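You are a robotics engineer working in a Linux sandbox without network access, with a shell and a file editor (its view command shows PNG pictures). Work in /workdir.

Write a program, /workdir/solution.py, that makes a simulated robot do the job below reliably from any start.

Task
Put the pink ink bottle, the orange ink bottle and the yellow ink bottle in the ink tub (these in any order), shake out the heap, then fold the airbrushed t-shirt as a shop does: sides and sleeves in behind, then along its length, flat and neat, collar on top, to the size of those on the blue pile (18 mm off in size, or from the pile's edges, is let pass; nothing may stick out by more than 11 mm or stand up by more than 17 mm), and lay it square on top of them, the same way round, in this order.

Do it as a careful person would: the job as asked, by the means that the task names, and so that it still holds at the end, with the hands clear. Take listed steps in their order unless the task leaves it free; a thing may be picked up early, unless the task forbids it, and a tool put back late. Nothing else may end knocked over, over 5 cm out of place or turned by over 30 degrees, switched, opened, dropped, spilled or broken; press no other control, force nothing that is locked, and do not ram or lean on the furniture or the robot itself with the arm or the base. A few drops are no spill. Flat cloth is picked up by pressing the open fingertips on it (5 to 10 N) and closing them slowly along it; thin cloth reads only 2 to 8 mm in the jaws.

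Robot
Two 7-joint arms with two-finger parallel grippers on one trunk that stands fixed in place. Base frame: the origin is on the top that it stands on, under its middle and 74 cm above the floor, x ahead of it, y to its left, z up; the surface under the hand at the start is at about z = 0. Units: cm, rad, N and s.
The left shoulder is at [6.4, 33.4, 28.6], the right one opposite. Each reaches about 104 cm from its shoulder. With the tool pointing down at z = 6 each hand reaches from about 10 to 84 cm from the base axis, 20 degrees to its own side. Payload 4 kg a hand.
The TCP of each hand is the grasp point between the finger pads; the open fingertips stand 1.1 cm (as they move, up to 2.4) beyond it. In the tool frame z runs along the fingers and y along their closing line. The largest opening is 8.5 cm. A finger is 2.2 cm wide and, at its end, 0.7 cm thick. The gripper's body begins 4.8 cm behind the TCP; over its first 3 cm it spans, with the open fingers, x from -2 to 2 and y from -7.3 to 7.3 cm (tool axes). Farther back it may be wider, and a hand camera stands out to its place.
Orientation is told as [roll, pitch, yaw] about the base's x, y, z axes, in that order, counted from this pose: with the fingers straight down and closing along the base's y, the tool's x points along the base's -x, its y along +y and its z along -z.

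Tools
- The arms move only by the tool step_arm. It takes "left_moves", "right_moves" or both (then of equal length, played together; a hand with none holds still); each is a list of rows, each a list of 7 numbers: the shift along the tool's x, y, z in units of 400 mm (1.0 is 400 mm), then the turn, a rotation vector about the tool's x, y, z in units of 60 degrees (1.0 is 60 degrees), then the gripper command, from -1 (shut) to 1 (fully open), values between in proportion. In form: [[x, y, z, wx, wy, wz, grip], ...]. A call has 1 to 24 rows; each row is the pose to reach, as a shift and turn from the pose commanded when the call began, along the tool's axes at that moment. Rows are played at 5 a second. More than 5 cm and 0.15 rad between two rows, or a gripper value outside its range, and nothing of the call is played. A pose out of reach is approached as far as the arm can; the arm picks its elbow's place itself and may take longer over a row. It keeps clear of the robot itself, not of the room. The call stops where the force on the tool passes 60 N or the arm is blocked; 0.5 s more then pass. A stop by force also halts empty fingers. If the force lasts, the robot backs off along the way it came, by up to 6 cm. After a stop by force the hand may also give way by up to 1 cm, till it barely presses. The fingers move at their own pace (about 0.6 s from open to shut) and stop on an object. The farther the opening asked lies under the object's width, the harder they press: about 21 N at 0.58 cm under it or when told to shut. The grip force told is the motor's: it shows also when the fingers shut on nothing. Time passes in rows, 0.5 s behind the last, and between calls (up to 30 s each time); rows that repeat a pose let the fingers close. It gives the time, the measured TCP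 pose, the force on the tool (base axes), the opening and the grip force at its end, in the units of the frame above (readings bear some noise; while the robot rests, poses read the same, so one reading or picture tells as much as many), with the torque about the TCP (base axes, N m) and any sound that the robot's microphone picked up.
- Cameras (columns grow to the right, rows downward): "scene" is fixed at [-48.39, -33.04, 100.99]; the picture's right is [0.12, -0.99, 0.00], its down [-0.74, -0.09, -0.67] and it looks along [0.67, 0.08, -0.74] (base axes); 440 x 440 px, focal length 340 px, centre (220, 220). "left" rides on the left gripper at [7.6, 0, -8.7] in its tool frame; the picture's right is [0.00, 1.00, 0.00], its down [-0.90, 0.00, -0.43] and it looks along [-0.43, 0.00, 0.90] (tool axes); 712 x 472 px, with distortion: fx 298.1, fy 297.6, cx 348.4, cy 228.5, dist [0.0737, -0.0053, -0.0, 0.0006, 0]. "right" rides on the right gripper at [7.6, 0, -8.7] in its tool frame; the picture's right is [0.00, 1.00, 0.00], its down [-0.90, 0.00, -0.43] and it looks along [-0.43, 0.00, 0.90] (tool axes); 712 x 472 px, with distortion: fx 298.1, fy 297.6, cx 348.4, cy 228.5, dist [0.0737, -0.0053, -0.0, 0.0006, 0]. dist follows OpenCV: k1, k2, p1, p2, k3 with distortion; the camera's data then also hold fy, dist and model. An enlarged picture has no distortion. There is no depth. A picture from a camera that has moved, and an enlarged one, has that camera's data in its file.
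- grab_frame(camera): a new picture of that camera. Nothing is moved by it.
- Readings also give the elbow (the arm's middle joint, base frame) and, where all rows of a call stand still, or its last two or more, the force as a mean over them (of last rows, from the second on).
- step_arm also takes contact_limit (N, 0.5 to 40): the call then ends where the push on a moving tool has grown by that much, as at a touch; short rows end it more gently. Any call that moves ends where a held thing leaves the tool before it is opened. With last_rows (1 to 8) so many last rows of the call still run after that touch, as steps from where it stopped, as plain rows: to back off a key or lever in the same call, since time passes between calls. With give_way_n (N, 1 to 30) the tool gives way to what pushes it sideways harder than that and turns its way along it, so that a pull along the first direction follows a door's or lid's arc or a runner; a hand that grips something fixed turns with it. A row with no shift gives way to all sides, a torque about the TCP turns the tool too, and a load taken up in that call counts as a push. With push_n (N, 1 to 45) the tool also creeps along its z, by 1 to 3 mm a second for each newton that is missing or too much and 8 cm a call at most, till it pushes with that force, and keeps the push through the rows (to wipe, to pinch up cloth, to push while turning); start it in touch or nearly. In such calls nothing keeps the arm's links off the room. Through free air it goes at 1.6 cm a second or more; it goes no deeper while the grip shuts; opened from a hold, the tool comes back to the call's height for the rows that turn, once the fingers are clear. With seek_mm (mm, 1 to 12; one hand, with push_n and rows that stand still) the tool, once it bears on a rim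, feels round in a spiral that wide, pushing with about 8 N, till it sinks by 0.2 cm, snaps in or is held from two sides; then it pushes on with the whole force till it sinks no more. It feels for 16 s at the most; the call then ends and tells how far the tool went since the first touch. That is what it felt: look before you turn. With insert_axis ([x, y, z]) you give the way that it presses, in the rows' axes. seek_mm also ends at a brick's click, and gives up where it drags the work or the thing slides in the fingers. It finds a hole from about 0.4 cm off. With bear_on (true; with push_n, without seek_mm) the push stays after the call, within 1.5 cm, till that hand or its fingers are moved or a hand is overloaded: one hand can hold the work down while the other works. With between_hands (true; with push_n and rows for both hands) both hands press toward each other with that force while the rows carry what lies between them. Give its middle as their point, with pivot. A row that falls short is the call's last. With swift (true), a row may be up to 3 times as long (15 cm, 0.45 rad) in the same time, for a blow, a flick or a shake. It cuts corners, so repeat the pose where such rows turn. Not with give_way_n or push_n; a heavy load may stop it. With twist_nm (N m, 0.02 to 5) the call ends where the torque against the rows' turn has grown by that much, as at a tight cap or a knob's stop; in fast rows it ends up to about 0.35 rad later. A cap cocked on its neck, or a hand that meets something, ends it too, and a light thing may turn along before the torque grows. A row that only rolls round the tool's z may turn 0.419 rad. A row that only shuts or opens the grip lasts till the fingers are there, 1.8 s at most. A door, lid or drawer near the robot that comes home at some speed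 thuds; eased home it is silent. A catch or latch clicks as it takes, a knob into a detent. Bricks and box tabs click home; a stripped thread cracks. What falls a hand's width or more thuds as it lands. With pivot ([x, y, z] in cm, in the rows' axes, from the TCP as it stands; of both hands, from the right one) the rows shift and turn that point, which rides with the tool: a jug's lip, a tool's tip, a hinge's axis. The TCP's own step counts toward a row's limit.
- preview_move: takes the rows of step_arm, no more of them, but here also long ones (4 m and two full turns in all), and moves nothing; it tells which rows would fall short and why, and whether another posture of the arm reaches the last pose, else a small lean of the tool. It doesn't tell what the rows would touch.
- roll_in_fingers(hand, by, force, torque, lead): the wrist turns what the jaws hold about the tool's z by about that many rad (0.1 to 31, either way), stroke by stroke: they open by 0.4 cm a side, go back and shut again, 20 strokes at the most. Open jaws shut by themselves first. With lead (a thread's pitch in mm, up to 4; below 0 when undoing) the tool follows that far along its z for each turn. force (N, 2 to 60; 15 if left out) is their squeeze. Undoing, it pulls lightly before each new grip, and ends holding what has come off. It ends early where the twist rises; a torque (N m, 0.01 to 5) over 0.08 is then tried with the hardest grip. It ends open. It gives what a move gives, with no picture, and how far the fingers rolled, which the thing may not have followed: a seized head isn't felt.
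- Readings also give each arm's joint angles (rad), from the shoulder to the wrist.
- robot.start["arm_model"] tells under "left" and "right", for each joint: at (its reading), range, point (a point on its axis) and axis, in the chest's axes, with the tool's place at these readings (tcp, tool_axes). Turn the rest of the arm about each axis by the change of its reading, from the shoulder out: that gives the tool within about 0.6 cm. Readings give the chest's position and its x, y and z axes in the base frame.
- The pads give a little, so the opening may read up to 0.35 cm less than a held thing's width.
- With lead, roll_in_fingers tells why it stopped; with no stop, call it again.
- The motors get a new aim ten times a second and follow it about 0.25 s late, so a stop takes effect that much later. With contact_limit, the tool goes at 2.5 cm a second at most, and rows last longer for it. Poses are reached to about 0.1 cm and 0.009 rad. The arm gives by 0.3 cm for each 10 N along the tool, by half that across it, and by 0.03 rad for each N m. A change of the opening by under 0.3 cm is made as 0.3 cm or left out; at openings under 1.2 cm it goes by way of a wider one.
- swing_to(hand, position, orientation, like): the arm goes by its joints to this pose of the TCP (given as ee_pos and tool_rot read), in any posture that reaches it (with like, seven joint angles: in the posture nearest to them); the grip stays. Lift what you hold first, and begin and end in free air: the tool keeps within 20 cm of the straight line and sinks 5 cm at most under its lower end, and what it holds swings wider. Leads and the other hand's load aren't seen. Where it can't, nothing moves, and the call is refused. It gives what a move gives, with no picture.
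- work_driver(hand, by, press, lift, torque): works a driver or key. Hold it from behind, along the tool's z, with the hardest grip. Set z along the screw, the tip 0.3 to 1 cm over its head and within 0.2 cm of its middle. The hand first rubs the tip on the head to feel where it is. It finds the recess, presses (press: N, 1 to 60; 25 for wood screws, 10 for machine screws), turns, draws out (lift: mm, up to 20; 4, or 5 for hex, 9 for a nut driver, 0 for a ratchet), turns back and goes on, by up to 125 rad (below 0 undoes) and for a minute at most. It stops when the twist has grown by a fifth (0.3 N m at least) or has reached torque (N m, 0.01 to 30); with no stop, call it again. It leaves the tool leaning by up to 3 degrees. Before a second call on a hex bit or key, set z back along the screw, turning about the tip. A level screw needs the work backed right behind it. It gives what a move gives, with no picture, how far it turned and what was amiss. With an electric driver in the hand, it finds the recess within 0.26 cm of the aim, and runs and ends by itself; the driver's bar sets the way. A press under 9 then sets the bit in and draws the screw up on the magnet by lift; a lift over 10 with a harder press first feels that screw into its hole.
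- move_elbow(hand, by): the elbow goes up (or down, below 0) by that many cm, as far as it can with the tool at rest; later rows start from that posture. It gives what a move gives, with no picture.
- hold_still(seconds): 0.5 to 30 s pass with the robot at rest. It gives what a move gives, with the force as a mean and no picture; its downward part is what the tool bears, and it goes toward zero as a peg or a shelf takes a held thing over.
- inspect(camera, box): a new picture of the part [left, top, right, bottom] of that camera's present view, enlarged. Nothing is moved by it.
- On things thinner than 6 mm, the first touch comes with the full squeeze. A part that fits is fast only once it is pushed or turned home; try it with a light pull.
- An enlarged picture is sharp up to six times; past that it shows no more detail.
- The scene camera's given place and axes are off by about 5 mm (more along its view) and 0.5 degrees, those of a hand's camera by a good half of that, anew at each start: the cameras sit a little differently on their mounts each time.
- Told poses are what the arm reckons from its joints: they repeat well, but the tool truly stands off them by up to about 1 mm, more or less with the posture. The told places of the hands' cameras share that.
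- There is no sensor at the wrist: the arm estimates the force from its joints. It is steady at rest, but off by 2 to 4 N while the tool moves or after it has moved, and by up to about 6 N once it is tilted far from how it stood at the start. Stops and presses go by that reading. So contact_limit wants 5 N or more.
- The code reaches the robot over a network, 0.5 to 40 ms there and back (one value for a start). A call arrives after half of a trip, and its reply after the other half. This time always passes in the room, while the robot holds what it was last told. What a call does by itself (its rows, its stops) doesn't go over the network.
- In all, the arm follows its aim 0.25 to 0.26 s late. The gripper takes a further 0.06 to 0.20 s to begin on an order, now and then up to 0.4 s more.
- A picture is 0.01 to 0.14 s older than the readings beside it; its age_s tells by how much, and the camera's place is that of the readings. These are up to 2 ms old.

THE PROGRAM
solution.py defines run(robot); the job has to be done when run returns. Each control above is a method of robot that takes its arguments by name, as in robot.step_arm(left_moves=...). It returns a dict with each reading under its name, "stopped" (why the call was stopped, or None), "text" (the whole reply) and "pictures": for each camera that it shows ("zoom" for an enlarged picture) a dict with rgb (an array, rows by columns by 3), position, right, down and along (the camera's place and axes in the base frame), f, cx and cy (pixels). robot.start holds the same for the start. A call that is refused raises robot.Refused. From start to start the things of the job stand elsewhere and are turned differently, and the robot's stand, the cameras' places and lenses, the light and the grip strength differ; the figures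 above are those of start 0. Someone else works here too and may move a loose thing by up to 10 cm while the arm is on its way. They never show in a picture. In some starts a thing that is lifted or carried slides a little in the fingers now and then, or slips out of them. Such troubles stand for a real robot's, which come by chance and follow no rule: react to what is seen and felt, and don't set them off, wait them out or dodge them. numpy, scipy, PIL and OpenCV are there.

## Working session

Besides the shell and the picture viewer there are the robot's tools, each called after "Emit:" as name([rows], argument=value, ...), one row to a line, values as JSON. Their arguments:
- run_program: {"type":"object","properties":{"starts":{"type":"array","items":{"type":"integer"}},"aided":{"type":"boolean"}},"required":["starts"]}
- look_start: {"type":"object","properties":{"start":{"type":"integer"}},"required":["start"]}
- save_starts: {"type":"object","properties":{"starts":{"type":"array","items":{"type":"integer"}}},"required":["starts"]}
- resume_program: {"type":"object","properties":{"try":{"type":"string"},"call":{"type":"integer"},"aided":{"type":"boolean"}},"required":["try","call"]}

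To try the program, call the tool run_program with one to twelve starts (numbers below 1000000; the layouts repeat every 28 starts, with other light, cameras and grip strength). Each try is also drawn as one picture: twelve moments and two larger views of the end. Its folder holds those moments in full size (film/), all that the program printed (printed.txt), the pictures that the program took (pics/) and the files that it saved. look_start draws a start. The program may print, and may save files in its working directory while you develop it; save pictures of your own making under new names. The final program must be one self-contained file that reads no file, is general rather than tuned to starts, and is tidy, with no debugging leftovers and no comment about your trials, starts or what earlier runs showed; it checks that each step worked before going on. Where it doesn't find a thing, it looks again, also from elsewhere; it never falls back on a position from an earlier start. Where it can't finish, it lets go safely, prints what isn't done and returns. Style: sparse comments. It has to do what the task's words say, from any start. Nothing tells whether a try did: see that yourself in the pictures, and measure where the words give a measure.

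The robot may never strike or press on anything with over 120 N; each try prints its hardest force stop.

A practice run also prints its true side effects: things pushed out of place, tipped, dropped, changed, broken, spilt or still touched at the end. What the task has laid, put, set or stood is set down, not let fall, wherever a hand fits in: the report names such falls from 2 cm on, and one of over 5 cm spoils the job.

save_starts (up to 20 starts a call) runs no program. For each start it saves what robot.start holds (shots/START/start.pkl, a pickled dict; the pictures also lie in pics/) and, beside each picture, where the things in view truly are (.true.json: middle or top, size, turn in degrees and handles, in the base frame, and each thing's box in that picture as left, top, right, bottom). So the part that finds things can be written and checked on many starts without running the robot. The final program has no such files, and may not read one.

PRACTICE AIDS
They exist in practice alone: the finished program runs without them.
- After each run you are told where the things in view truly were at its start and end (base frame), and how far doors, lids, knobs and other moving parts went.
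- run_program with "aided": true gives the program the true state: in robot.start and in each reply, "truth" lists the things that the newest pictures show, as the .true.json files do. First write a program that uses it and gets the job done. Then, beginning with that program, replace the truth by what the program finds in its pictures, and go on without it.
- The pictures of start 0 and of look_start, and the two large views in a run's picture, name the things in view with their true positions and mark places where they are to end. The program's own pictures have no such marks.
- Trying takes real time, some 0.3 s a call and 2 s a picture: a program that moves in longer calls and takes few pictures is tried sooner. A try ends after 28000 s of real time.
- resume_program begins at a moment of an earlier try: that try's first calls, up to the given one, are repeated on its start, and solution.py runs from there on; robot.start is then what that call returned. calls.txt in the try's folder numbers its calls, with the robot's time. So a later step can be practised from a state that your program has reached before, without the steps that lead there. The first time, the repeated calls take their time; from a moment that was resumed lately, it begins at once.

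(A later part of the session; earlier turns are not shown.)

```bash
cd /workdir; cat src/p3*.py
```

```text
# ---------------------------------------------------------------- moving and looking

class Script(dict):
    """Rows of states for one or both hands, built up piece by piece."""

    def __init__(self, start):
        super().__init__({hand: np.zeros((0, 7)) for hand in start})
        self.last = {hand: np.array(s, float) for hand, s in start.items()}

    def to(self, keys, step=4.6, turn=.135):
        keys = {hand: np.vstack([self.last[hand], keys[hand]]) for hand in self}
        for hand, rows in subdivide(keys, step, turn).items():
            self[hand], self.last[hand] = np.vstack([self[hand], rows]), rows[-1]
        return self

    def by(self, shift=(0., 0., 0.), z=None, opening=None, step=4.6):
        return self.to({hand: changed(s, shift, z, opening) for hand, s in self.last.items()}, step)

    def wait(self, rows):
        for _ in range(rows):
            self.by()
        return self


class Rig:
    """The robot: keeps track of what each hand was told, and plans its moves through free air."""

    def __init__(self, robot):
        self.robot, self.reading = robot, dict(robot.start)
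        self.aim, self.colours, self.room, self.posts = {}, {}, None, {}
        for hand in HANDS:
            self.aim[hand] = self.measured(hand)

    def measured(self, hand):
        r = self.reading
        axes = Rotation.from_euler('xyz', r[hand + '_tool_rot']).as_matrix() * [-1, 1, -1]
        lean = unit(axes[:2, 2]) * np.arccos(np.clip(-axes[2, 2], -1, 1))
        yaw = angle((rot(-lean[1], lean[0], 0) @ axes)[:2, 0])
        position = np.array(r[hand + '_ee_pos'], float)
        if hand in self.aim:
            near, opening = self.aim[hand][3], self.aim[hand][6]
        else:
            near = azimuth(hand, position) - .8 * JOINT_SIGN[hand][6] * r[hand + '_joint angles'][6]
            opening = min(self.width(hand), OPEN)
        return state(position, position[2], near + wrap(yaw - near), lean, opening)

    def width(self, hand):
        return self.reading[hand + '_width']

    def force(self, hand):
        return np.array(self.reading[hand + '_force'], float)

    def call(self, tool, **arguments):
        reply = getattr(self.robot, tool)(**arguments)
        self.reading.update(reply)
        return reply

    def script(self, *hands):
        return Script({hand: self.aim[hand] for hand in hands})

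    def balls(self, hand):
        return arm_balls(hand, self.aim[hand], np.array(self.reading[hand + '_elbow'], float))

    def play(self, rows, **options):
        """Plays the hands' rows; returns why they were stopped, or None."""
        scale = 3 if options.get('swift') else 1
        while len(next(iter(rows.values()))):
            rows, moves = self.script(*rows).to(rows, 4.9 * scale, .145 * scale), {}
            for hand in rows:
                now, axes = rows[hand][:24], tool_axes(self.aim[hand])
                turn = Rotation.from_matrix(axes.T @ tool_axes(now)).as_rotvec()
                moves[hand + '_moves'] = np.hstack([(now[:, :3] - self.aim[hand][:3]) @ axes / 40, turn / (np.pi / 3),
                                                    np.clip(2 * now[:, 6:] / OPEN - 1, -1, 1)]).tolist()
            stopped = self.call('step_arm', **moves, **options)['stopped']
            for hand in rows:
                now = rows[hand][:24]
                self.aim[hand] = now[norm(now[:, :3] - self.reading[hand + '_ee_pos']).argmin() if stopped else -1].copy()
                error = self.measured(hand) - self.aim[hand]
                if stopped or 'push_n' in options or norm(error[:3]) > 1.2 or norm(error[3:6]) > .06:
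                    self.aim[hand] += error
                elif self.aim[hand][2] > 8 and self.aim[hand][6] > 3:
                    self.aim[hand] += .5 * error
            if stopped and 'left the tool' in stopped:
                raise Slipped(stopped)
            if stopped:
                return stopped
            rows = {hand: r[24:] for hand, r in rows.items()}
        return None

    def margin(self, rows, ignore=(), alone=False, drift=False):
        """Row by row, the least margin of the moving hands, with their elbows up or drifting as they will."""
        arms = {hand: follow(hand, self.reading[hand + '_joint angles'], r) if drift else posture(hand, r)[1:]
                for hand, r in rows.items()}
        gaps = [np.minimum(slack, self.room.clearance(hand, balls, ignore)) for hand, (balls, slack) in arms.items()]
        if not alone:
            gaps.append(arm_gap(*(arms[hand][0] if hand in arms else self.balls(hand) for hand in HANDS)))
        return np.min(gaps, 0)

    def glide(self, rows, ignore=()):
        """Plays rows through free air, pausing to lift an elbow that would drift into something."""
        while len(next(iter(rows.values()))):
            astray = self.margin(rows, ignore, drift=True) < np.minimum(self.margin(rows, ignore), 3.) - 1.
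            count = len(astray)
            if astray.any():
                aloft = np.flatnonzero(np.min([r[:, 2] for r in rows.values()], 0) > 8)
                before = aloft[aloft < astray.argmax() - 1]
                count = 1 + (before[-1] if len(before) else astray.argmax() + 1)
            stopped = self.play({hand: r[:count] for hand, r in rows.items()})
            if stopped:
                raise Failed(stopped)
            rows = {hand: r[count:] for hand, r in rows.items()}
            if count < len(astray):
                for hand in rows:
                    self.settle(hand, 2.5)

    def settle(self, hand, allowed=5.):
        """Brings a wandering elbow back up."""
        joints, balls, _ = posture(hand, self.aim[hand])
        twisted = np.abs(joints - self.reading[hand + '_joint angles']).max() > 1.2 and abs(joints[5]) > .4
        if self.aim[hand][2] > 8 and (twisted or norm(balls[4] - self.reading[hand + '_elbow']) > allowed):
            self.swing(hand, self.aim[hand])

    def let_go(self, hand, low=3.5):
        """Lowers what the hand may still hold, opens it and takes it up."""
        if self.aim[hand][6] < 1 and self.width(hand) > .15 and self.aim[hand][2] > low:
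            try:
                self.play(self.script(hand).by(z=min(self.aim[hand][2], low + 11)))
                self.play(self.script(hand).by(z=low, step=.5), contact_limit=7)
            except Slipped:
                pass
        self.play(self.script(hand).by(opening=max(self.aim[hand][6], 5.)).wait(2)
                  .by(z=max(self.aim[hand][2], low + 12)).by(opening=OPEN))

    def unwind(self):
        """Rolls each hand until its camera faces away from its shoulder, the middle of the wrist's range."""
        keys = {}
        for hand in HANDS:
            keys[hand] = self.aim[hand].copy()
            keys[hand][3], keys[hand][6] = azimuth(hand, keys[hand]), OPEN
        self.play(self.script(*HANDS).to(keys))

    def way(self, hand, goal, other, floor=0., ignore=()):
        """The shortest way to a state that clears the room and the other arm's balls, and its margin."""
        start = self.aim[hand]
        ends = self.room.margin(hand, np.array([start, goal]), other, ignore)
        need, best = min(2.5, ends.min() - .2), None
        lowest = max(floor, min(start[2], goal[2]) + 3, 10.)
        options = [[goal]] if min(start[2], goal[2]) >= max(floor, 10.) else []
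        for radius in (None, 52., 62.):
            for z in (lowest, max(lowest, 20.), max(lowest, 30.), max(lowest, 42.)):
                a, b = changed(start, z=max(start[2], z)), changed(goal, z=max(goal[2], z))
                a[6] = goal[6] if start[6] > goal[6] > 3 else start[6]
                options.append(np.vstack([arc(hand, a, b, radius), goal]))
        for refit in (False, True):
            for keys in options[::3] if refit else options:
                if refit:
                    keys = fit_leans(self.room, hand, np.vstack([start, keys]), (0, -1), other, ignore)[0][1:]
                script = Script({hand: start}).to({hand: keys})
                margin = self.room.margin(hand, script[hand], other, ignore).min()
                score = 30 * min(margin - need, 0) - len(script[hand])
                if best is None or score > best[0]:
                    best = score, script, margin
            if best[2] >= need:
                break
        return best[1], best[2] - min(need, 0.)

    def travel(self, hand, goal, floor=0., ignore=(), sight=None, gap=1.):
        """Takes a hand to a state through free air; the other arm first makes room if it has to."""
        script, margin = self.way(hand, goal, self.balls(OTHER[hand]), floor, ignore)
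        if margin < gap or sight is not None:
            alone, free = self.way(hand, goal, None, floor, ignore)
            if self.make_room(OTHER[hand], (alone if free > margin + .5 else script)[hand], sight):
                script, margin = self.way(hand, goal, self.balls(OTHER[hand]), floor, ignore)
        if margin < -.5:
            raise Failed(f'the {hand} arm finds no clear way')
        self.glide(script, ignore)
        if norm(self.aim[hand][:3] - goal[:3]) > 1 and self.aim[hand][2] > 8:
            self.swing(hand, goal)
        if norm(self.aim[hand][:3] - goal[:3]) > 1:
            raise Failed(f'the {hand} arm did not get there')

    def swing(self, hand, goal):
        orientation = Rotation.from_matrix(tool_axes(goal) * [-1, 1, -1]).as_euler('xyz')
        try:
            self.call('swing_to', hand=hand, position=goal[:3].tolist(), orientation=orientation.tolist(),
                      like=posture(hand, goal)[0].tolist())
        except self.robot.Refused:
            return
        self.aim[hand] = self.measured(hand)

    def posts_of(self, hand):
        """Clear states high over the bench, to look from or to wait at."""
        if hand not in self.posts:
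            az, r, z, out, side, roll = product(np.arange(-2.4, 2.5, .2), [34, 43, 52, 61, 70, 79], [26, 38, 50, 62, 72],
                                                [.1, .4, .7, 1.], [-.4, 0, .4], [-1.6, -.8, 0, .8, 1.6]).T
            e = heading(az)
            posts = state(SHOULDER[hand][:2] + r[:, None] * e, z, az + roll, out[:, None] * e + side[:, None] * perp(e))
            posts = posts[self.room.bench.distance(posts) < 12]
            self.posts[hand] = posts[self.room.margin(hand, posts) > 4]
        return self.posts[hand]

    def effort(self, hand, states):
        d = states - self.aim[hand]
        return np.maximum(norm(d[..., :3]), 33 * norm(d[..., 3:6]))

    def make_room(self, hand, rows, sight=None):
        """Moves an idle hand off the other arm's rows and its lines of sight; says whether it had to."""
        busy = posture(OTHER[hand], rows[np.linspace(0, len(rows) - 1, min(len(rows), 14)).astype(int)])[1]

        def room_left(balls):
            gap = np.min([arm_gap(balls, b) for b in busy], 0)
            if sight is not None:
                gap = np.minimum(gap, (norm(balls[..., 3:, None, :] - sight) - BALL_RADII[3:, None]).min((-1, -2)))
            return gap

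        if room_left(self.balls(hand)) > 3:
            return False
        posts = self.posts_of(hand)
        posts = posts[np.abs(posts[:, 3] - azimuth(hand, posts)) < .1][::2]
        score = np.minimum(room_left(posture(hand, posts)[1]), 12) - .03 * self.effort(hand, posts)
        for goal in posts[np.argsort(-score)[:40:4]]:
            script, margin = self.way(hand, changed(goal, opening=OPEN * (self.aim[hand][6] > 1)), self.balls(OTHER[hand]))
            if margin > 0:
                self.glide(script)
                self.settle(hand)
                return True
        return False

    def view(self, camera, picture=None):
        picture = picture or self.call('grab_frame', camera=camera)['pictures'][camera]
        view = View(picture, camera if camera in HANDS else None, self.colours.get(camera))
        self.colours[camera] = view.bench_colour
        hiders = [MAST, [[-2, 0, 6, 8.5]]]
        for hand in HANDS:
            balls = np.column_stack([self.balls(hand), BALL_RADII])
            hiders += [balls[:5] if hand == camera else balls, [[*SHOULDER[hand][:2], z, 5.8] for z in range(2, 27, 6)]]
        view.hiders, view.post = np.concatenate(hiders), np.copy(self.aim.get(camera))
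        return view

    def sight(self, hand, posts, points):
        """How well each point is seen from each post: 0 if hidden, more if near and from above."""
        axes = tool_axes(posts)
        eye = posts[:, :3] + axes @ CAMERA_AT
        d = points - eye[:, None]
        local = d @ (axes @ CAMERA_AXES.T)
        x, y = (local[..., i] / np.maximum(local[..., 2], 1e-3) for i in (0, 1))
        seen = (local[..., 2] > 0) & (np.abs(x) < 1.) & (y > -.68) & ((y < .09) | ((np.abs(x) < .25) & (y < .48)))
        length = norm(d)
        for foot, radius in [(SHOULDER[h][:2], 8.) for h in HANDS] + [(np.array([-2., 0.]), 5.)]:
            t = np.clip(((foot - eye[:, None, :2]) * d[..., :2]).sum(-1) / (norm(d[..., :2]) ** 2 + 1e-6), 0, 1)
            nearest = eye[:, None] + t[..., None] * d
            seen &= (norm(nearest[..., :2] - foot) > radius) | (t > .97)
        return seen * (d[..., 2] / length) ** 2 * (50 / length) ** .5

    def look(self, points, hands=HANDS, avoid=(), apart=8.):
        """Goes where the points are best seen from, and returns the view."""
        options = []
        for hand in hands:
            posts = self.posts_of(hand)
            sight = self.sight(hand, posts, points)
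            score = (sight > 0).mean(1) * 2 + sight.mean(1) - .0012 * self.effort(hand, posts)
            for place in avoid:
                score -= apart / 40 * (norm(posts[:, :3] - place[:3]) < apart)
            options += [(score[i], hand, posts[i]) for i in np.argsort(-score)[:12:3]]
        for _, hand, post in sorted(options, key=lambda option: -option[0]):
            eye = post[:3] + tool_axes(post) @ CAMERA_AT
            some = points[np.linspace(0, len(points) - 1, min(len(points), 12)).astype(int)]
            try:
                self.travel(hand, post, sight=np.linspace(eye, some, 8).reshape(-1, 3))
            except Failed:
                continue
            return self.view(hand)
        raise Failed('no place to look from')

    def survey(self, views, thorough):
        """Adds views from both hands until every part of the bench has been seen about that well."""
        half = self.room.bench.size / 2
        spots = at_height(to_world(self.room.bench.frame, product(np.linspace(-half[0] - 3, half[0] + 3, 24),
                                                                 np.linspace(2 - half[1], half[1] - 2, 11))), 0.)
        spots = spots[self.room.free(spots, 9) > 1]
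        known = np.zeros(len(spots))
        for _ in range(5):
            options = []
            for hand in HANDS:
                posts = self.posts_of(hand)[::3]
                gain = np.maximum(np.minimum(self.sight(hand, posts, spots), thorough) - known, 0).mean(1)
                gain -= .0002 * self.effort(hand, posts)
                options += [(gain[i], hand, posts[i]) for i in np.argsort(-gain)[:9:3]]
            for gain, hand, post in sorted(options, key=lambda option: -option[0]):
                if gain < .012:
                    return
                try:
                    self.travel(hand, post)
                except Failed:
                    continue
                views.append(self.view(hand))
                known = np.maximum(known, self.sight(hand, post[None], spots)[0] * views[-1].sees(spots))
                break
```

```bash
cd /workdir; cat src/p4*.py src/p5*.py
```

```text
# ---------------------------------------------------------------- the things on the bench

TUB_SIZE, TUB_HEIGHT = np.array([15., 13.]), 4.5
PILE_SIZE, PILE_HEIGHT = np.array([23., 21.]), 4.1  # the size only starts the search
BOTTLE_RADIUS, BOTTLE_HEIGHT = 1.8, 9.9


def standing(xy):
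    return Block([*xy, 0], [0, 0], BOTTLE_HEIGHT + .4, BOTTLE_RADIUS)


def find_tub(room, views, near):
    grid = Grid(near, 16, .3)
    evidence = np.minimum(*(Mosaic(grid, views, z)(lambda view: 1. * view.grey() - view.bench()) for z in (.3, TUB_HEIGHT)))
    evidence[room.bench.distance(grid.xy) > 0] = 0
    tub, match = fit_rectangle(grid, evidence, TUB_SIZE, TUB_HEIGHT)
    return tub if match > .4 else None


def find_pile(views, near, height=PILE_HEIGHT):
    """The top shirt of the pile, its frame pointing from the print to the collar, and how clearly it was seen."""
    grid = Grid(near, 24, .25)
    mosaic = Mosaic(grid, views, height - 1.4)
    cloth = mosaic(lambda view: np.maximum(view.shirt(), ~view.bench() & (view.light < 4.2)))
    pile, match = fit_rectangle(grid, (2 * cloth - 1) * mosaic.seen, PILE_SIZE, height + .2, True)
    printed = (mosaic(View.inked) > .5) & (pile.distance(grid.xy) < 0)
    if grid.area(printed) < 25:
        return pile, 0.
    quarters = np.round(wrap(angle(pile.xy - grid.xy[printed].mean(0)) - pile.frame[2]) / (np.pi / 2))
    pile.frame[2] += quarters * np.pi / 2
    pile.size = pile.size[::-1] if quarters % 2 else pile.size
    return pile, match


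def find_things(room, views):
    """Enters the pile, the heap, the tub and the rags in the room; returns what was not found."""
    grid = Grid(room.bench.corners(), 2, .5)
    mosaic, on_bench = Mosaic(grid, views, 2.), room.bench.distance(grid.xy) < 1
    blue = grid.opened((mosaic(View.shirt_blue) > .7) & on_bench, 1.)
    inked = (mosaic(View.inked) > .5) & on_bench
    shirts = []
    for part in grid.parts(grid.opened(blue | inked, 2.5), 70):
        if grid.area(part & blue) > 100:
            shirts.append(part)
        else:
            whole = ndimage.binary_dilation(part, iterations=12, mask=inked)
            room.things[f'rag {len(room.things)}'] = Lump(grid.outline(whole), 5.5)
    piles = [find_pile(views, grid.xy[part].mean(0)) for part in shirts]
    if piles and max(match for _, match in piles) > .4:
        room.things['pile'] = max(piles, key=lambda found: found[1])[0]
        heaps = [part for part in shirts if room.things['pile'].distance(grid.xy[part].mean(0)) > 0]
        if heaps:
            room.things['heap'] = Lump(grid.outline(heaps[0]), 9.)
    grey = np.minimum(mosaic(View.grey), 1 - 4 * mosaic(View.bench)) > .5
    for part in grid.parts(grid.opened(grey & (room.bench.distance(grid.xy) < -3), 2.), 50):
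        tub = find_tub(room, views, grid.xy[part].mean(0))
        if tub:
            room.things['tub'] = tub
            break
    spot_bottles(room, views, INKS)
    return [name for name in ('pile', 'heap', 'tub', *INKS) if name not in room.things]


def ink_spot(room, view, ink):
    """The pixel in the middle of a bottle's coloured body, or None."""
    _, _, stats, pixels = cv2.connectedComponentsWithStats(view.inked(ink).astype(np.uint8))
    coloured = [thing for name, thing in room.things.items() if name.startswith(('pile', 'heap', 'rag'))]
    for i in 1 + np.argsort(-stats[1:, 4])[:8]:
        point, low = at_height(view.ground(pixels[i], 5.), 5.), view.ground(pixels[i], 3.)
        area = stats[i, 4] * (norm(point - view.position) / view.focal[0]) ** 2
        around = point + np.array([[1.5, 0, 0], [-1.5, 0, 0], [0, 1.5, 0], [0, -1.5, 0]])
        if (2.5 < area < 28 and view.sees(around).all() and room.bench.distance(point) < 0
                and all(thing.distance(low) > 1.5 for thing in coloured)):
            return pixels[i]
    return None


def spot_bottles(room, views, inks):
    """Enters each bottle, as standing, where its best view shows it; returns the inks that were seen."""
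    seen = []
    for ink in inks:
        places, quality = [], []
        for view in views:
            pixel = ink_spot(room, view, ink)
            if pixel is not None:
                xy = view.ground(pixel, 5.)
                places.append(xy + .5 * unit(xy - view.position[:2]))
                quality.append(view.ray(pixel)[2] ** 4 * 20 / view.position[2])
        if places:
            votes = (norm(np.array(places)[:, None] - places) < 4).sum(1)
            room.things[ink] = standing(places[np.argmax(votes + quality)])
            seen.append(ink)
    return seen


def look_round(rig):
    """Maps the bench and everything on it."""
    views = [rig.view(camera, rig.robot.start['pictures'][camera]) for camera in ('scene', *HANDS)]
    rig.room = Room(*find_bench(views))
    rig.unwind()
    views += [rig.view(hand) for hand in HANDS]
    for thorough in (.55, .9, 1.3):
        rig.survey(views, thorough)
        rig.room, rig.posts = Room(*find_bench(views)), {}
        missing = find_things(rig.room, views)
        if not missing:
            return
    raise Failed('not found: ' + ', '.join(missing))


# ---------------------------------------------------------------- the bottles

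TUB_SPOTS = np.array([[-3.4, -2.4], [3.4, -2.4], [0., 2.6]])
BOTTLE_LEANS = np.array([-.785, -.6, -.45, -.3, -.15, 0., .15, .3, .45, .6, .785, .95])
BOTTLE_HOLD, HOVER = 7., 13.


def rate_holds(room, hand, options, ignore):
    margin = np.minimum(room.margin(hand, options, ignore=ignore), room.margin(hand, changed(options, (0, 0, HOVER))))
    return np.minimum(margin, 4) + 4 * np.minimum(margin - 1, 0) - .3 * np.abs(options[..., 3] - azimuth(hand, options))


def upright_holds(room, hand, xy, z, opening, ignore):
    """For each lean of the hand, the score and the state of its best hold on a bottle that stands at xy."""
    yaw = azimuth(hand, xy) + np.arange(-2.6, 2.61, .13)
    options = state(xy, z, yaw, BOTTLE_LEANS[:, None, None] * heading(yaw), opening)
    score = rate_holds(room, hand, options, ignore)
    return score.max(1), options[np.arange(len(options)), score.argmax(1)]


def bottle_holds(room, hand, ink):
    """As upright_holds; a lying bottle is taken aslant, so that the opposite slant stands it up."""
    bottle = room.things[ink]
    if bottle.height > BOTTLE_HEIGHT:
        return upright_holds(room, hand, bottle.xy, BOTTLE_HOLD, 6., (ink,))
    az = azimuth(hand, bottle.xy)
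    yaw = az + wrap(bottle.frame[2] + np.pi * (BOTTLE_LEANS < 0) - az)
    options = state(to_world(bottle.frame, [1., 0.]), 2.55, yaw, -.785 * heading(bottle.frame[2]), 6.)
    return rate_holds(room, hand, options, (ink,)) - 99 * (np.abs(BOTTLE_LEANS) != .785), options


def plan_bottle(room, inks, spots):
    """The bottle to move next, the hand, the spot in the tub, and the states that take it and set it down."""
    options = []
    for hand in HANDS:
        puts = {spot: upright_holds(room, hand, to_world(room.things['tub'].frame, TUB_SPOTS[spot]), BOTTLE_HOLD + .4, 5., ())
                for spot in spots}
        for ink in inks:
            ease, takes = bottle_holds(room, hand, ink)
            for spot, (put_ease, put) in puts.items():
                score = ease + put_ease - 2 * np.abs(BOTTLE_LEANS)
                best = score.argmax()
                options.append((score[best], ink, hand, spot, takes[best], put[best], best))
    score, *plan = max(options, key=lambda option: option[0])
    if score < -12:
        raise Failed('no hand can move the bottles')
    return plan


def find_bottle(rig, ink, near):
    """Looks for a bottle from two sides, which tells whether it stands or lies."""
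    room, sightings, posts = rig.room, [], []
    for reach in (10, 10, 22, 40, 40):
        points = at_height(near + reach * product([-1, 0, 1], [-1, 0, 1]), 3.)
        view = rig.look(points[room.bench.distance(points) < 3], avoid=posts, apart=28.)
        posts.append(view.post)
        pixel = ink_spot(room, view, ink)
        if pixel is not None:
            sightings.append((view, pixel))
            near = view.ground(pixel, 4.)
        if len(sightings) == 2:
            break
    else:
        raise Failed(f'the {ink} bottle is not in sight')
    views = [view for view, _ in sightings]
    spread = [norm(np.subtract(*(view.ground(pixel, z) for view, pixel in sightings))) for z in (2.6, 6.2)]
    if spread[1] < spread[0]:
        spot_bottles(room, views, [ink])
        return
    body = np.mean([view.ground(pixel, 2.6) for view, pixel in sightings], 0)
    turns = np.arange(72) * np.pi / 36
    inside, outside = product(np.arange(-5.4, 3.3, .6), [-1.2, 0, 1.2]), product(np.arange(-5.4, 5.6, 1.), [-2.5, 2.5])
    frames = at_height(np.broadcast_to(body, (72, 2)), turns)[:, None]
    score = sum(sign * view.sample(view.bench(), at_height(to_world(frames, local), BOTTLE_RADIUS)).mean(1)
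                for view in views for sign, local in ((-1, inside), (1, np.vstack([outside, [[5., 0]] * 6]))))
    turn = angle((np.exp(20 * (score - score.max()))[:, None] * heading(turns)).sum(0))
    room.things[ink] = Block([*body - heading(turn), turn], [BOTTLE_HEIGHT - 2, 1.6], 2 * BOTTLE_RADIUS, 1.)


def find_tub_again(rig, view=None):
    """Updates the tub's place, with the bottles in it; returns how far it has moved."""
    room = rig.room
    old = room.things['tub']
    tub = view and find_tub(room, [view], old.xy)
    if not tub or norm(tub.xy - old.xy) > 2:
        around = at_height(old.xy + 14 * product([-1, 0, 1], [-1, 0, 1]), 2.)
        hands = [hand for hand in HANDS if rig.aim[hand][6] > 3]
        tub = find_tub(room, [rig.look(around, hands), rig.view('scene'), *([view] if view else [])], old.xy)
    if not tub:
        raise Failed('the tub is not in sight')
    if norm(tub.xy - old.xy) < 2:
        return 0.
    tub.frame[2] = old.frame[2] + wrap(2 * (tub.frame[2] - old.frame[2])) / 2
    for ink in INKS:
        if ink in room.things and old.distance(room.things[ink].xy) < 0:
            room.things[ink] = standing(to_world(tub.frame, to_local(old.frame, room.things[ink].xy)))
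    room.things['tub'] = tub
    return norm(tub.corners() - old.corners()).max()


def take_bottle(rig, ink, hand, take):
    """Picks a bottle up; False if things are not where they were."""
    room = rig.room
    rig.travel(hand, changed(take, (0, 0, HOVER), opening=OPEN), floor=18.)
    before = {name: room.things[name] for name in INKS}
    if before[ink].height > BOTTLE_HEIGHT:
        seen = spot_bottles(room, [rig.view(hand)], [name for name in INKS if before[name].height > BOTTLE_HEIGHT])
        if ink not in seen:
            find_bottle(rig, ink, before[ink].xy)
        if ink not in seen or any(norm(room.things[name].xy - before[name].xy) > 2 for name in seen):
            return False
        take = changed(take, room.things[ink].xy - take[:2])
    rig.settle(hand)
    stopped = rig.play(rig.script(hand).to({hand: [changed(take, (0, 0, 7)), take]}, 3.))
    if not stopped:
        rig.play(rig.script(hand).by(opening=0.).wait(3))
    if stopped or abs(rig.width(hand) - 2 * BOTTLE_RADIUS) > .5:
        raise Failed(f'the {ink} bottle was missed')
    return True


def set_bottle(rig, ink, hand, spot, lean):
    """Carries the held bottle over the tub and stands it on its spot."""
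    room = rig.room
    for _ in range(3):
        xy = to_world(room.things['tub'].frame, TUB_SPOTS[spot])
        put = upright_holds(room, hand, xy, BOTTLE_HOLD + .4, 5., ())[1][lean]
        rig.travel(hand, changed(put, (0, 0, HOVER), opening=0.), floor=BOTTLE_HOLD + HOVER)
        view = rig.view(hand)
        view.hiders = np.vstack([view.hiders, [[*changed(rig.aim[hand], (0, 0, z))[:3], 2.3] for z in (-6, -4, -2, 0, 2)]])
        if find_tub_again(rig, view) < 1.5 and norm(rig.aim[hand][:2] - xy) < 1:
            break
    put[:2] = to_world(room.things['tub'].frame, TUB_SPOTS[spot])
    rig.settle(hand)
    rig.play(rig.script(hand).to({hand: [changed(put, (0, 0, 9), opening=0.), changed(put, (0, 0, 2.5), opening=0.)]}))
    rig.play(rig.script(hand).by(z=put[2] - 1.8, step=.4), contact_limit=6)
    rig.play(rig.script(hand).by(opening=5.).wait(2).by((0, 0, HOVER)).by(opening=OPEN).wait(2))
    room.things[ink] = standing(put[:2])
    if not spot_bottles(room, [rig.view(hand)], [ink]) or room.things['tub'].distance(room.things[ink].xy) > -1:
        raise Failed(f'the {ink} bottle is not in the tub')


def tidy_bottles(rig):
    room = rig.room
    for _ in range(14):
        tub = room.things['tub']
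        inks = [ink for ink in INKS if tub.distance(room.things[ink].xy) > -1]
        if not inks:
            return
        gaps = np.min([room.things[ink].distance(to_world(tub.frame, TUB_SPOTS)) for ink in INKS], 0)
        ink, hand, spot, take, _, lean = plan_bottle(room, inks, np.argsort(-gaps)[:len(inks)])
        try:
            if take_bottle(rig, ink, hand, take):
                del room.things[ink]
                rig.play(rig.script(hand).by(z=BOTTLE_HOLD + HOVER + .4))
                set_bottle(rig, ink, hand, spot, lean)
        except Failed as trouble:
            print('Looking for the bottle again:', trouble)
            near = rig.aim[hand][:2].copy() if isinstance(trouble, Slipped) or ink not in room.things else room.things[ink].xy
            rig.let_go(hand, BOTTLE_HOLD)
            room.things[ink] = standing(near)
            find_bottle(rig, ink, near)
    raise Failed('the bottles are not all in the tub')

# ---------------------------------------------------------------- seeing the shirt

# The open shirt: x runs from the hem to the collar. This is its left half.
HALF_SHIRT = np.array([[0, 0], [0, 17.1], [28.9, 17.7], [28.3, 21.9], [37, 27.2], [44.4, 14.9], [47.5, 6.7], [48.5, 5.6], [47.4, 0]])
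HEM_CORNER, SLEEVE_TIP, SHOULDER_SEAM = HALF_SHIRT[[1, 4, 5]]
PRINT_AT, PRINT_RADIUS = np.array([28.5, 0.]), 8.


def resampled(polygon, step):
    closed = np.vstack([polygon, polygon[:1]])
    along = np.r_[0, np.cumsum(norm(np.diff(closed, axis=0)))]
    steps = np.arange(0, along[-1], step)
    return np.column_stack([np.interp(steps, along, closed[:, i]) for i in (0, 1)])


class Shape:
    """A region of a grid, with its outline (anticlockwise, a point each cm) and the distance from that."""

    def __init__(self, grid, mask):
        self.grid, self.mask, self.area = grid, mask, grid.area(mask)
        self.field = ndimage.gaussian_filter(grid.depth(mask), .7)
        self.slope = np.gradient(ndimage.gaussian_filter(self.field, .6 / grid.cell), grid.cell)
        outline = ndimage.gaussian_filter1d(grid.outline(mask), 1.5, axis=0, mode='wrap')
        self.outline = resampled(outline if (perp(outline) * np.roll(outline, -1, 0)).sum() > 0 else outline[::-1], 1.)

    def depth(self, xy):
        return self.grid.sample(self.field, xy, -20.)

    def inward(self, xy):
        return unit(np.stack([self.grid.sample(slope, xy) for slope in self.slope], -1))

    def edge(self, start, direction, reach=9.):
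        """Where a ray from inside leaves the region, or None."""
        ray = start + np.arange(0, reach, .1)[:, None] * direction
        outside = self.depth(ray) < 0
        return ray[outside.argmax()] if outside.any() and not outside[0] else None


def pattern():
    polygon = np.vstack([HALF_SHIRT, HALF_SHIRT[-2:0:-1] * [1, -1]])
    grid = Grid(polygon, 15, .25)
    corners = np.round((polygon - grid.origin) / grid.cell)[:, ::-1].astype(np.int32)
    return Shape(grid, cv2.fillPoly(np.zeros(grid.xy.shape[:2], np.uint8), [corners], 1) > 0)


PATTERN = pattern()


class Match:
    """A pose of the open shirt's pattern, and which points of its outline the seen outline bears out."""

    def __init__(self, shirt, frame):
        self.frame = frame = np.array(frame)
        normals = PATTERN.inward(PATTERN.outline)
        for tolerance in (1.6, 1.3, 1., 1., .8, .8, .8):
            points, turned = to_world(frame, PATTERN.outline), to_world([0, 0, frame[2]], normals)
            depth, inward = shirt.depth(points), shirt.inward(points)
            self.fits = np.exp(-.5 * (depth / tolerance) ** 2) * ((inward * turned).sum(1) > .8) * (np.abs(depth) < 2 * tolerance)
            slope = np.column_stack([inward, (inward * perp(points - frame[:2])).sum(1)]) * self.fits[:, None]
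            frame -= np.linalg.solve(slope.T @ slope + np.diag([.3, .3, 100.]), slope.T @ (depth * self.fits))
        self.stray = 4. * (PATTERN.depth(to_local(frame, shirt.samples)) < -1.2).sum()
        self.score = self.fits.sum() - .12 * self.stray
        self.print_seen = (norm(to_local(frame, shirt.printed) - PRINT_AT) < PRINT_RADIUS + 3).sum() * shirt.grid.cell ** 2

    def near(self, point, radius):
        """The share of the outline round a point of the pattern that fits."""
        return self.fits[norm(PATTERN.outline - point) < radius].mean()


class Shirt(Shape):
    """The shirt as seen from above."""

    def __init__(self, room, views, near, z=.5):
        grid = Grid(near, 32, .3)
        blocks = [thing for name, thing in room.things.items() if name not in (*HANDS, 'mast')]
        mosaic = Mosaic(grid, views, z, blocks)
        cloth, blue = mosaic(View.shirt), mosaic(View.shirt_blue) > .7
        inset = -room.bench.distance(grid.xy)
        cloth = grid.opened(grid.closed((cloth > np.where(inset > 1, .42, .7)) & (inset > -4), .6), .6)
        parts = sorted(grid.parts(cloth, 25), key=lambda part: -(part & blue).sum())
        if not parts or grid.area(parts[0] & blue) < 20:
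            raise Failed('the shirt is not in sight')
        super().__init__(grid, ndimage.binary_fill_holes(parts[0]))
        self.printed = grid.xy[grid.opened(mosaic(View.inked) > .5, .6) & self.mask]
        spots = product(*(np.arange(low, high, 2.) for low, high in zip(self.outline.min(0), self.outline.max(0))))
        self.samples = spots[self.depth(spots) > 0]
        self.views = views

    def unseen_rim(self, room):
        """Points next to the shirt that the hands' cameras have not seen."""
        rim = self.outline - 1.5 * self.inward(self.outline)
        rim = at_height(rim[room.free(rim) > 2.5], .5)
        return rim[~np.any([view.sees(rim) for view in self.views if view.hand], 0)]

    def tips(self):
        """The corners of the outline: (point, inward direction, share of a disc round it that is cloth)."""
        disc = product(np.arange(-4.5, 4.6, .5), np.arange(-4.5, 4.6, .5))
        disc = disc[norm(disc) < 4.6]
        inside = self.depth(self.outline[:, None] + disc) > 0
        share = inside.mean(1)
        corner = (share == ndimage.minimum_filter1d(share, 9, mode='wrap')) & (share < .41)
        return [(self.outline[i], unit(disc[inside[i]].mean(0)), share[i]) for i in np.flatnonzero(corner)]

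    def match(self):
        """The pose of the open shirt that explains most of the outline."""
        chords = []
        for outline, step in ((self.outline, 2), (PATTERN.outline, 1)):
            a, b = outline[::step], np.roll(outline, -12, 0)[::step]
            chords.append(((a + b) / 2, angle(b - a), norm(b - a)))
        (middle, turn, length), (own_middle, own_turn, own_length) = chords
        i, j = np.nonzero(np.abs(length[:, None] - own_length) < 1.)
        turn = turn[i] - own_turn[j]
        frames = at_height(to_world(at_height(middle[i], turn), -own_middle[j]), turn)
        score = 3 * np.exp(-.5 * (self.depth(to_world(frames[:, None], PATTERN.outline[::3])) / 1.2) ** 2).sum(1)
        frames, score = frames[np.argsort(-score)[:900]], np.sort(score)[::-1][:900]
        score = score - .12 * 16 * (PATTERN.depth(to_local(frames[:, None], self.samples[::4])) < -2).sum(1)
        matches = []
        for _ in range(20):
            best = frames[score.argmax()]
            matches.append(Match(self, best))
            score[(norm(to_world(frames, PRINT_AT) - to_world(best, PRINT_AT)) < 2.5) & (np.abs(wrap(frames[:, 2] - best[2])) < .12)] = -1e3
        return max(matches, key=lambda match: match.score + .1 * min(match.print_seen, 150))


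def see_shirt(rig, near):
    """Looks at the shirt where it should be, then round about, then all over the bench."""
    room, views = rig.room, []
    near = near[room.bench.distance(near) < 4]
    for search in range(3):
        if search == 0 and len(near):
            views.append(rig.look(at_height(near, 0.)))
        else:
            rig.survey(views, .5 * search)
            near = room.bench.corners()
        try:
            shirt = Shirt(room, views + [rig.view('scene')], near)
            break
        except Failed:
            shirt = None
    if shirt is None:
        raise Failed('the shirt is not in sight')
    for _ in range(3):
        rim = shirt.unseen_rim(room)
        if len(rim) < 2:
            break
        around = (shirt.outline - 2 * shirt.inward(shirt.outline))[::8]
        beyond = rim[:, :2] - 5 * shirt.inward(rim)
        points = np.vstack([around, beyond[np.linspace(0, len(rim) - 1, len(around)).astype(int)]])
        views.append(rig.look(at_height(points, 0.), avoid=[view.post for view in views]))
        shirt = Shirt(room, views + shirt.views[-1:], shirt.outline)
    return shirt
```

```bash
cd /workdir; cat src/p6*.py
```

```text
# ---------------------------------------------------------------- planning what the hands do with cloth

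class Reach:
    """Rasters of the free part of the bench and of how easily each hand gets to a place at some heights."""
    HEIGHTS = (3., 30., 55., 72.)

    def __init__(self, room):
        self.room, self.grid = room, Grid(room.bench.corners(), 18, 3.)
        self.ease, self.fine = {}, Grid(room.bench.corners(), 18, 1.)
        posts = [room.things[name].distance(self.fine.xy) for name in (*HANDS, 'mast')]
        self.space = np.minimum(room.free(self.fine.xy), np.min(posts, 0) - 2)
        self.headroom = np.min(posts + [room.wall_gap(self.fine.xy), 7 - room.bench.distance(self.fine.xy)], 0) - 2
        spots = to_world(room.bench.frame, product(*(np.arange(-half, half, 2.) for half in room.bench.size / 2)))
        spots = spots[room.free(spots) > 1]
        self.frames = np.concatenate([at_height(spots, room.bench.frame[2] + turn) for turn in np.arange(36) * np.pi / 18])
        near = room.bench.distance(self.grid.xy) < 18
        for hand in HANDS:
            az = azimuth(hand, self.grid.xy[near])
            for z in self.HEIGHTS:
                leans = np.arange(-.3, .76, .15) if z < 10 else np.arange(0, 1.6, .25)
                options = state(self.grid.xy[near], z, az, leans[:, None, None] * heading(az), 4.)
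                ease = np.minimum(room.margin(hand, options), 8.) - (z < 10) * 7 * np.abs(leans)[:, None]
                self.ease[hand, z] = np.full(near.shape, -30.)
                self.ease[hand, z][near] = ease.max(0)

    def free(self, xy):
        return self.fine.sample(self.space, xy, -20.)

    def tall(self, xy):
        """The room for cloth to hang here."""
        return self.fine.sample(self.headroom, xy, -20.)

    def of(self, hand, xy, z=3.):
        level = min(self.HEIGHTS, key=lambda height: abs(height - z))
        return self.grid.sample(self.ease[hand, level], xy, -30.)

    def of_pair(self, a, b):
        """The ease of taking two points at once, with the better choice of hands."""
        return np.maximum(*(np.minimum(np.minimum(self.of('left', p), self.of('right', q)), uncrossed(p, q))
                            for p, q in ((a, b), (b, a))))


def uncrossed(left, right):
    """Positive where the hands can stand at these two points without the arms crossing."""
    left, right = np.asarray(left)[..., :2], np.asarray(right)[..., :2]
    gaps = []
    for hand, own, foreign in (('left', left, right), ('right', right, left)):
        arm = own - SHOULDER[hand][:2]
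        t = np.clip(((foreign - SHOULDER[hand][:2]) * arm).sum(-1) / (arm ** 2).sum(-1), 0, 1)
        side = (unit(perp(arm)) * (foreign - own)).sum(-1) * (1 if hand == 'right' else -1)
        gaps.append(norm(SHOULDER[hand][:2] + t[..., None] * arm - foreign) * np.where((side < 0) & (t < 1), -1, 1))
    return np.minimum(*gaps) - 12


def pinches(room, hand, xy, closing, slack=.3, opening=4., z=0., ignore=()):
    """For each way round, the best states that put both fingertips on the point, closing about along a direction."""
    found = []
    for flip in (0., np.pi):
        turn, lean = product(np.linspace(-slack, slack, 5), np.arange(-.75, .76, .075)).T
        az = azimuth(hand, xy)
        yaw = az + wrap(closing + np.pi / 2 + flip - az) + turn
        leans = lean[:, None] * heading(yaw)
        tip = tip_length(opening)
        options = state(xy - tip * np.sinc(lean / np.pi)[:, None] * leans,
                        z + tip * np.cos(lean) + .9 * np.abs(np.sin(lean)), yaw, leans, opening)
        margin = np.minimum(room.margin(hand, options, ignore=ignore), room.margin(hand, changed(options, (0, 0, 9))))
        score = np.minimum(margin, 6) + 3 * np.minimum(margin - 1, 0) - 7 * np.abs(lean) - 2.5 * np.abs(turn) - .5 * np.abs(yaw - az)
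        best = [i for i in np.argsort(-score)[:45] if margin[i] > 0]
        if best:
            found.append((score[best], options[best]))
    return found


def grips(room, points, closings, slack, opening, hands=HANDS, z=0., ignore=()):
    """Ways to pinch one point or two, the first with one of these hands: (score, {hand: state}), in the points' order."""
    def ways(hand, i):
        return pinches(room, hand, points[i], closings[i], slack, opening, z, ignore)

    if len(points) == 1:
        return [(scores[0], {hand: states[0]}) for hand in hands for scores, states in ways(hand, 0)]
    found = []
    for first in hands:
        if uncrossed(*(points if first == 'left' else points[::-1])) > -6:
            for (one, a), (two, b) in itertools.product(ways(first, 0), ways(OTHER[first], 1)):
                gap = arm_gap(posture(first, a)[1][:, None], posture(OTHER[first], b)[1])
                score = .5 * np.minimum(one[:, None], two) + .25 * (one[:, None] + two) + np.minimum(gap - 3, 0) - 99 * (gap < 0)
                i, j = np.unravel_index(score.argmax(), score.shape)
                if gap[i, j] > 0:
                    found.append((score[i, j], {first: a[i], OTHER[first]: b[j]}))
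    return found


def with_leans(room, keys, fixed):
    """The hands' keys with leans that keep them clear of the room and of each other."""
    hands = sorted(keys, key=lambda hand: -norm(keys[hand][-1][:2] - SHOULDER[hand][:2]))
    other = None
    for hand in (hands + hands[:1])[:2 * len(hands) - 1]:
        keys[hand] = fit_leans(room, hand, keys[hand], fixed, other)[0]
        other = posture(hand, keys[hand])[1]
    return keys


def middle(states):
    return np.mean([s[..., :2] for s in states.values()], 0)


def spread_to(states, span):
    """Two hands' states, moved along the line between them to that distance."""
    centre = middle(states)
    return {hand: changed(s, centre + span / 2 * unit(s[:2] - centre) - s[:2]) for hand, s in states.items()}


def drawing(drop, run):
    """The way (rows x, z) of a hold that draws its cloth down flat behind it, and ends at x = 0."""
    back = np.minimum(run, [run, .74 * drop + 2, .44 * drop + 2, .14 * drop + 2, 1.5, 0.])
    return np.column_stack([-back, [drop + 1.5, .8 * drop + 1, .5 * drop + 1, .15 * drop + 2, 3.4, 3.]])


def turn_between(starts, ends):
    """How far two hands turn about each other from their starts to their ends, without crossing."""
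    return (wrap(angle(ends['left'] - ends['right']) - np.pi / 2)
            - wrap(angle(starts['left'][:2] - starts['right'][:2]) - np.pi / 2))


class Lay:
    """Lifting held cloth, carrying it and letting it down along a way (rows x, z) in a frame.

    drop is how far the cloth hangs down, turn how far the hold is turned while carried (None: as suits the arm)."""

    def __init__(self, starts, frame, turn, drop, way):
        self.starts, self.frame, self.turn, self.drop, self.way = starts, frame, turn, drop, way
        self.carry, self.rows, self.score = None, None, -np.inf

    def carry_keys(self, room, bulge):
        """The keys up to where the cloth hangs ready, and the hanging cloth's gap from the robot and the bench's edge."""
        here, ready = middle(self.starts), to_world(self.frame, [self.way[0, 0], 0.])
        halfway = (here + ready) / 2
        via = halfway + bulge * unit(halfway - np.mean([SHOULDER[hand][:2] for hand in self.starts], 0))
        t = np.array([0, 0, 0, .1, .32, .55, .78, 1])[:, None]
        path, keys = (1 - t) ** 2 * here + 2 * t * (1 - t) * via + t * t * ready, {}
        for hand, start in self.starts.items():
            keys[hand] = k = np.repeat(changed(start, opening=0.)[None], len(t), 0)
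            if self.turn is None:
                k[:, :2] = path
                k[:, 3] = azimuth(hand, path) + (1 - .7 * t[:, 0]) * (start[3] - azimuth(hand, start))
            else:
                k[:, :2] = to_world(at_height(path, t[:, 0] * self.turn), start[:2] - here)
                k[:, 3] += t[:, 0] * self.turn
        ends = [k[2:, :2] for k in keys.values()]
        sheet = np.linspace(ends[0], ends[-1], 7)
        sheet = np.linspace(sheet[:, :-1], sheet[:, 1:], 3)
        below = [thing.height for thing in room.things.values() if thing.height < 12 and thing.distance(sheet).min() < 10]
        height = min(max(self.drop + 2.5 + max(below, default=0.), self.way[0, 1] + 1), 76.)
        for k in keys.values():
            k[1:, 2] = np.maximum(k[0, 2], [k[0, 2] + 6, .5 * height, .92 * height] + [height] * 4)
        tall = min(room.things[name].distance(sheet).min() for name in (*HANDS, 'mast'))
        return keys, min(tall - 6, room.wall_gap(sheet).min() - 4, 3 - room.bench.distance(sheet).max(), 0) - .4 * len(below)

    def descent_keys(self, room, ready):
        path, keys = to_world(self.frame, self.way * [1, 0]), {}
        for hand, s in ready.items():
            keys[hand] = k = np.repeat(s[None], len(path) + 1, 0)
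            k[1:, :3] = at_height(path + s[:2] - middle(ready), self.way[:, 1])
            if self.turn is None:
                k[:, 3] += azimuth(hand, k) - azimuth(hand, s)
        return with_leans(room, keys, (0,))

    def work_out(self, rig, span=None):
        """Finds the best way, and scores it: 0 if nothing is tight."""
        room, alone = rig.room, len(self.starts) == 1
        for bulge in (0, 16, 32, -16):
            keys, clear = self.carry_keys(room, bulge)
            if clear < -9 or clear - .01 * abs(bulge) < self.score:
                continue
            keys = with_leans(room, keys, (0, 1))
            margin = rig.margin(subdivide(keys), alone=alone).min()
            score = clear - .01 * abs(bulge) + 1.5 * min(margin - 2, 0)
            if margin > -.3 and score > self.score:
                self.carry, self.score = keys, score
        if self.carry is not None:
            ready = {hand: k[-1] for hand, k in self.carry.items()}
            keys = self.descent_keys(room, spread_to(ready, span) if span else ready)
            margin = rig.margin(subdivide(keys), alone=alone).min()
            self.score += 1.5 * min(margin - 2, 0) - 3 * max(norm(k[-1, 4:6]) for k in keys.values()) if margin > -.3 else -np.inf
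            self.rows = subdivide({hand: np.vstack([self.carry[hand], keys[hand]]) for hand in keys})
        return self.score


def places(room, reach, footprint, run):
    """The frames where a footprint (rows x, y, give) fits on the bench, and how well."""
    points = np.column_stack([np.maximum(footprint[:, 0], -run), footprint[:, 1]])
    frames, space = reach.frames, np.full(len(reach.frames), 4.)
    for i in np.argsort(-norm(points)):
        space = np.minimum(space, reach.free(to_world(frames, points[i])) + footprint[i, 2])
        frames, space = frames[space > -2.5], space[space > -2.5]
    return frames, space + 2 * np.minimum(space - 1, 0)


def plan_lay(rig, reach, holds, drop, footprint, span=0., sides=(1,), later=(), tries=24):
    """Chooses a hold, a place for the cloth and the way there.

    The footprint is given in the lay's frame with the first hand of a hold at +y; side -1 is its mirror image.
    later: what has to be pinched next, each as (points, closing direction, slack, hands) in the same frame."""
    room, options = rig.room, []
    if not holds:
        raise Failed('the shirt is out of reach')
    for side, (run, cost) in itertools.product(sides, ((drop + 3, 0.), (.76 * drop, 3.5))):
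        frames, base = places(room, reach, footprint * [1, side, 1], run)
        if not len(frames):
            continue
        for points, _, _, hands in later:
            spots = [to_world(frames, np.multiply(point, [1, side])) for point in points]
            ease = reach.of_pair(*spots) if len(spots) == 2 else np.max([reach.of(hand, spots[0]) for hand in hands], 0)
            base = base + np.minimum(ease, 5) - 5 + np.minimum(ease - 1, 0)
        back = heading(frames[:, 2])
        for hold_score, starts in holds:
            ends = {hand: to_world(frames, [0, sign * side * span / 2]) for hand, sign in zip(starts, (1, -1))}
            ease = np.min([reach.of(hand, xy - share * run * back, z) for hand, xy in ends.items()
                           for share, z in ((0, 3), (.55, .5 * drop), (1, drop + 6))], 0)
            hanging = np.linspace(*[*ends.values(), *ends.values()][:2], 5) - run * back
            ease = np.minimum(ease, reach.tall(hanging).min(0))
            turn = np.zeros(len(frames))
            if len(starts) == 2:
                ease = np.min([ease] + [uncrossed(ends['left'] - s * back, ends['right'] - s * back) for s in (0, run)], 0)
                turn = turn_between(starts, ends)
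                for hand in starts:
                    ease = np.minimum(ease, 10 * (2.7 - np.abs(starts[hand][3] + turn - azimuth(hand, ends[hand]))))
            score = hold_score + base - cost + np.minimum(ease, 5) + 2 * np.minimum(ease - 2, 0) - .7 * np.abs(turn)
            score -= .025 * norm(frames[:, :2] - run * back - middle(starts))
            for _ in range(6):
                i = score.argmax()
                options.append((score[i], side, Lay(starts, frames[i], turn[i] if span else None, drop, drawing(drop, run))))
                score[(norm(frames[:, :2] - frames[i, :2]) < 5) & (np.abs(wrap(frames[:, 2] - frames[i, 2])) < .2)] = -1e3
    best = None
    for score, side, lay in sorted(options, key=lambda option: -option[0])[:tries]:
        if score < (best.score + 1 if best else -40):
            break
        for points, closing, slack, hands in later:
            if slack < 1:
                spots = to_world(lay.frame, np.multiply(points, [1, side]))
                ways = grips(room, spots, [lay.frame[2] + side * closing] * 2, slack, 4., hands)
                score += .6 * (max([way[0] for way in ways], default=-40) - 6)
        if score > (best.score if best else -40):
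            lay.score = score + lay.work_out(rig, span)
            if lay.score > (best.score if best else -40):
                best = lay
    if best is None:
        raise Failed('no place to lay the shirt')
    return best
```

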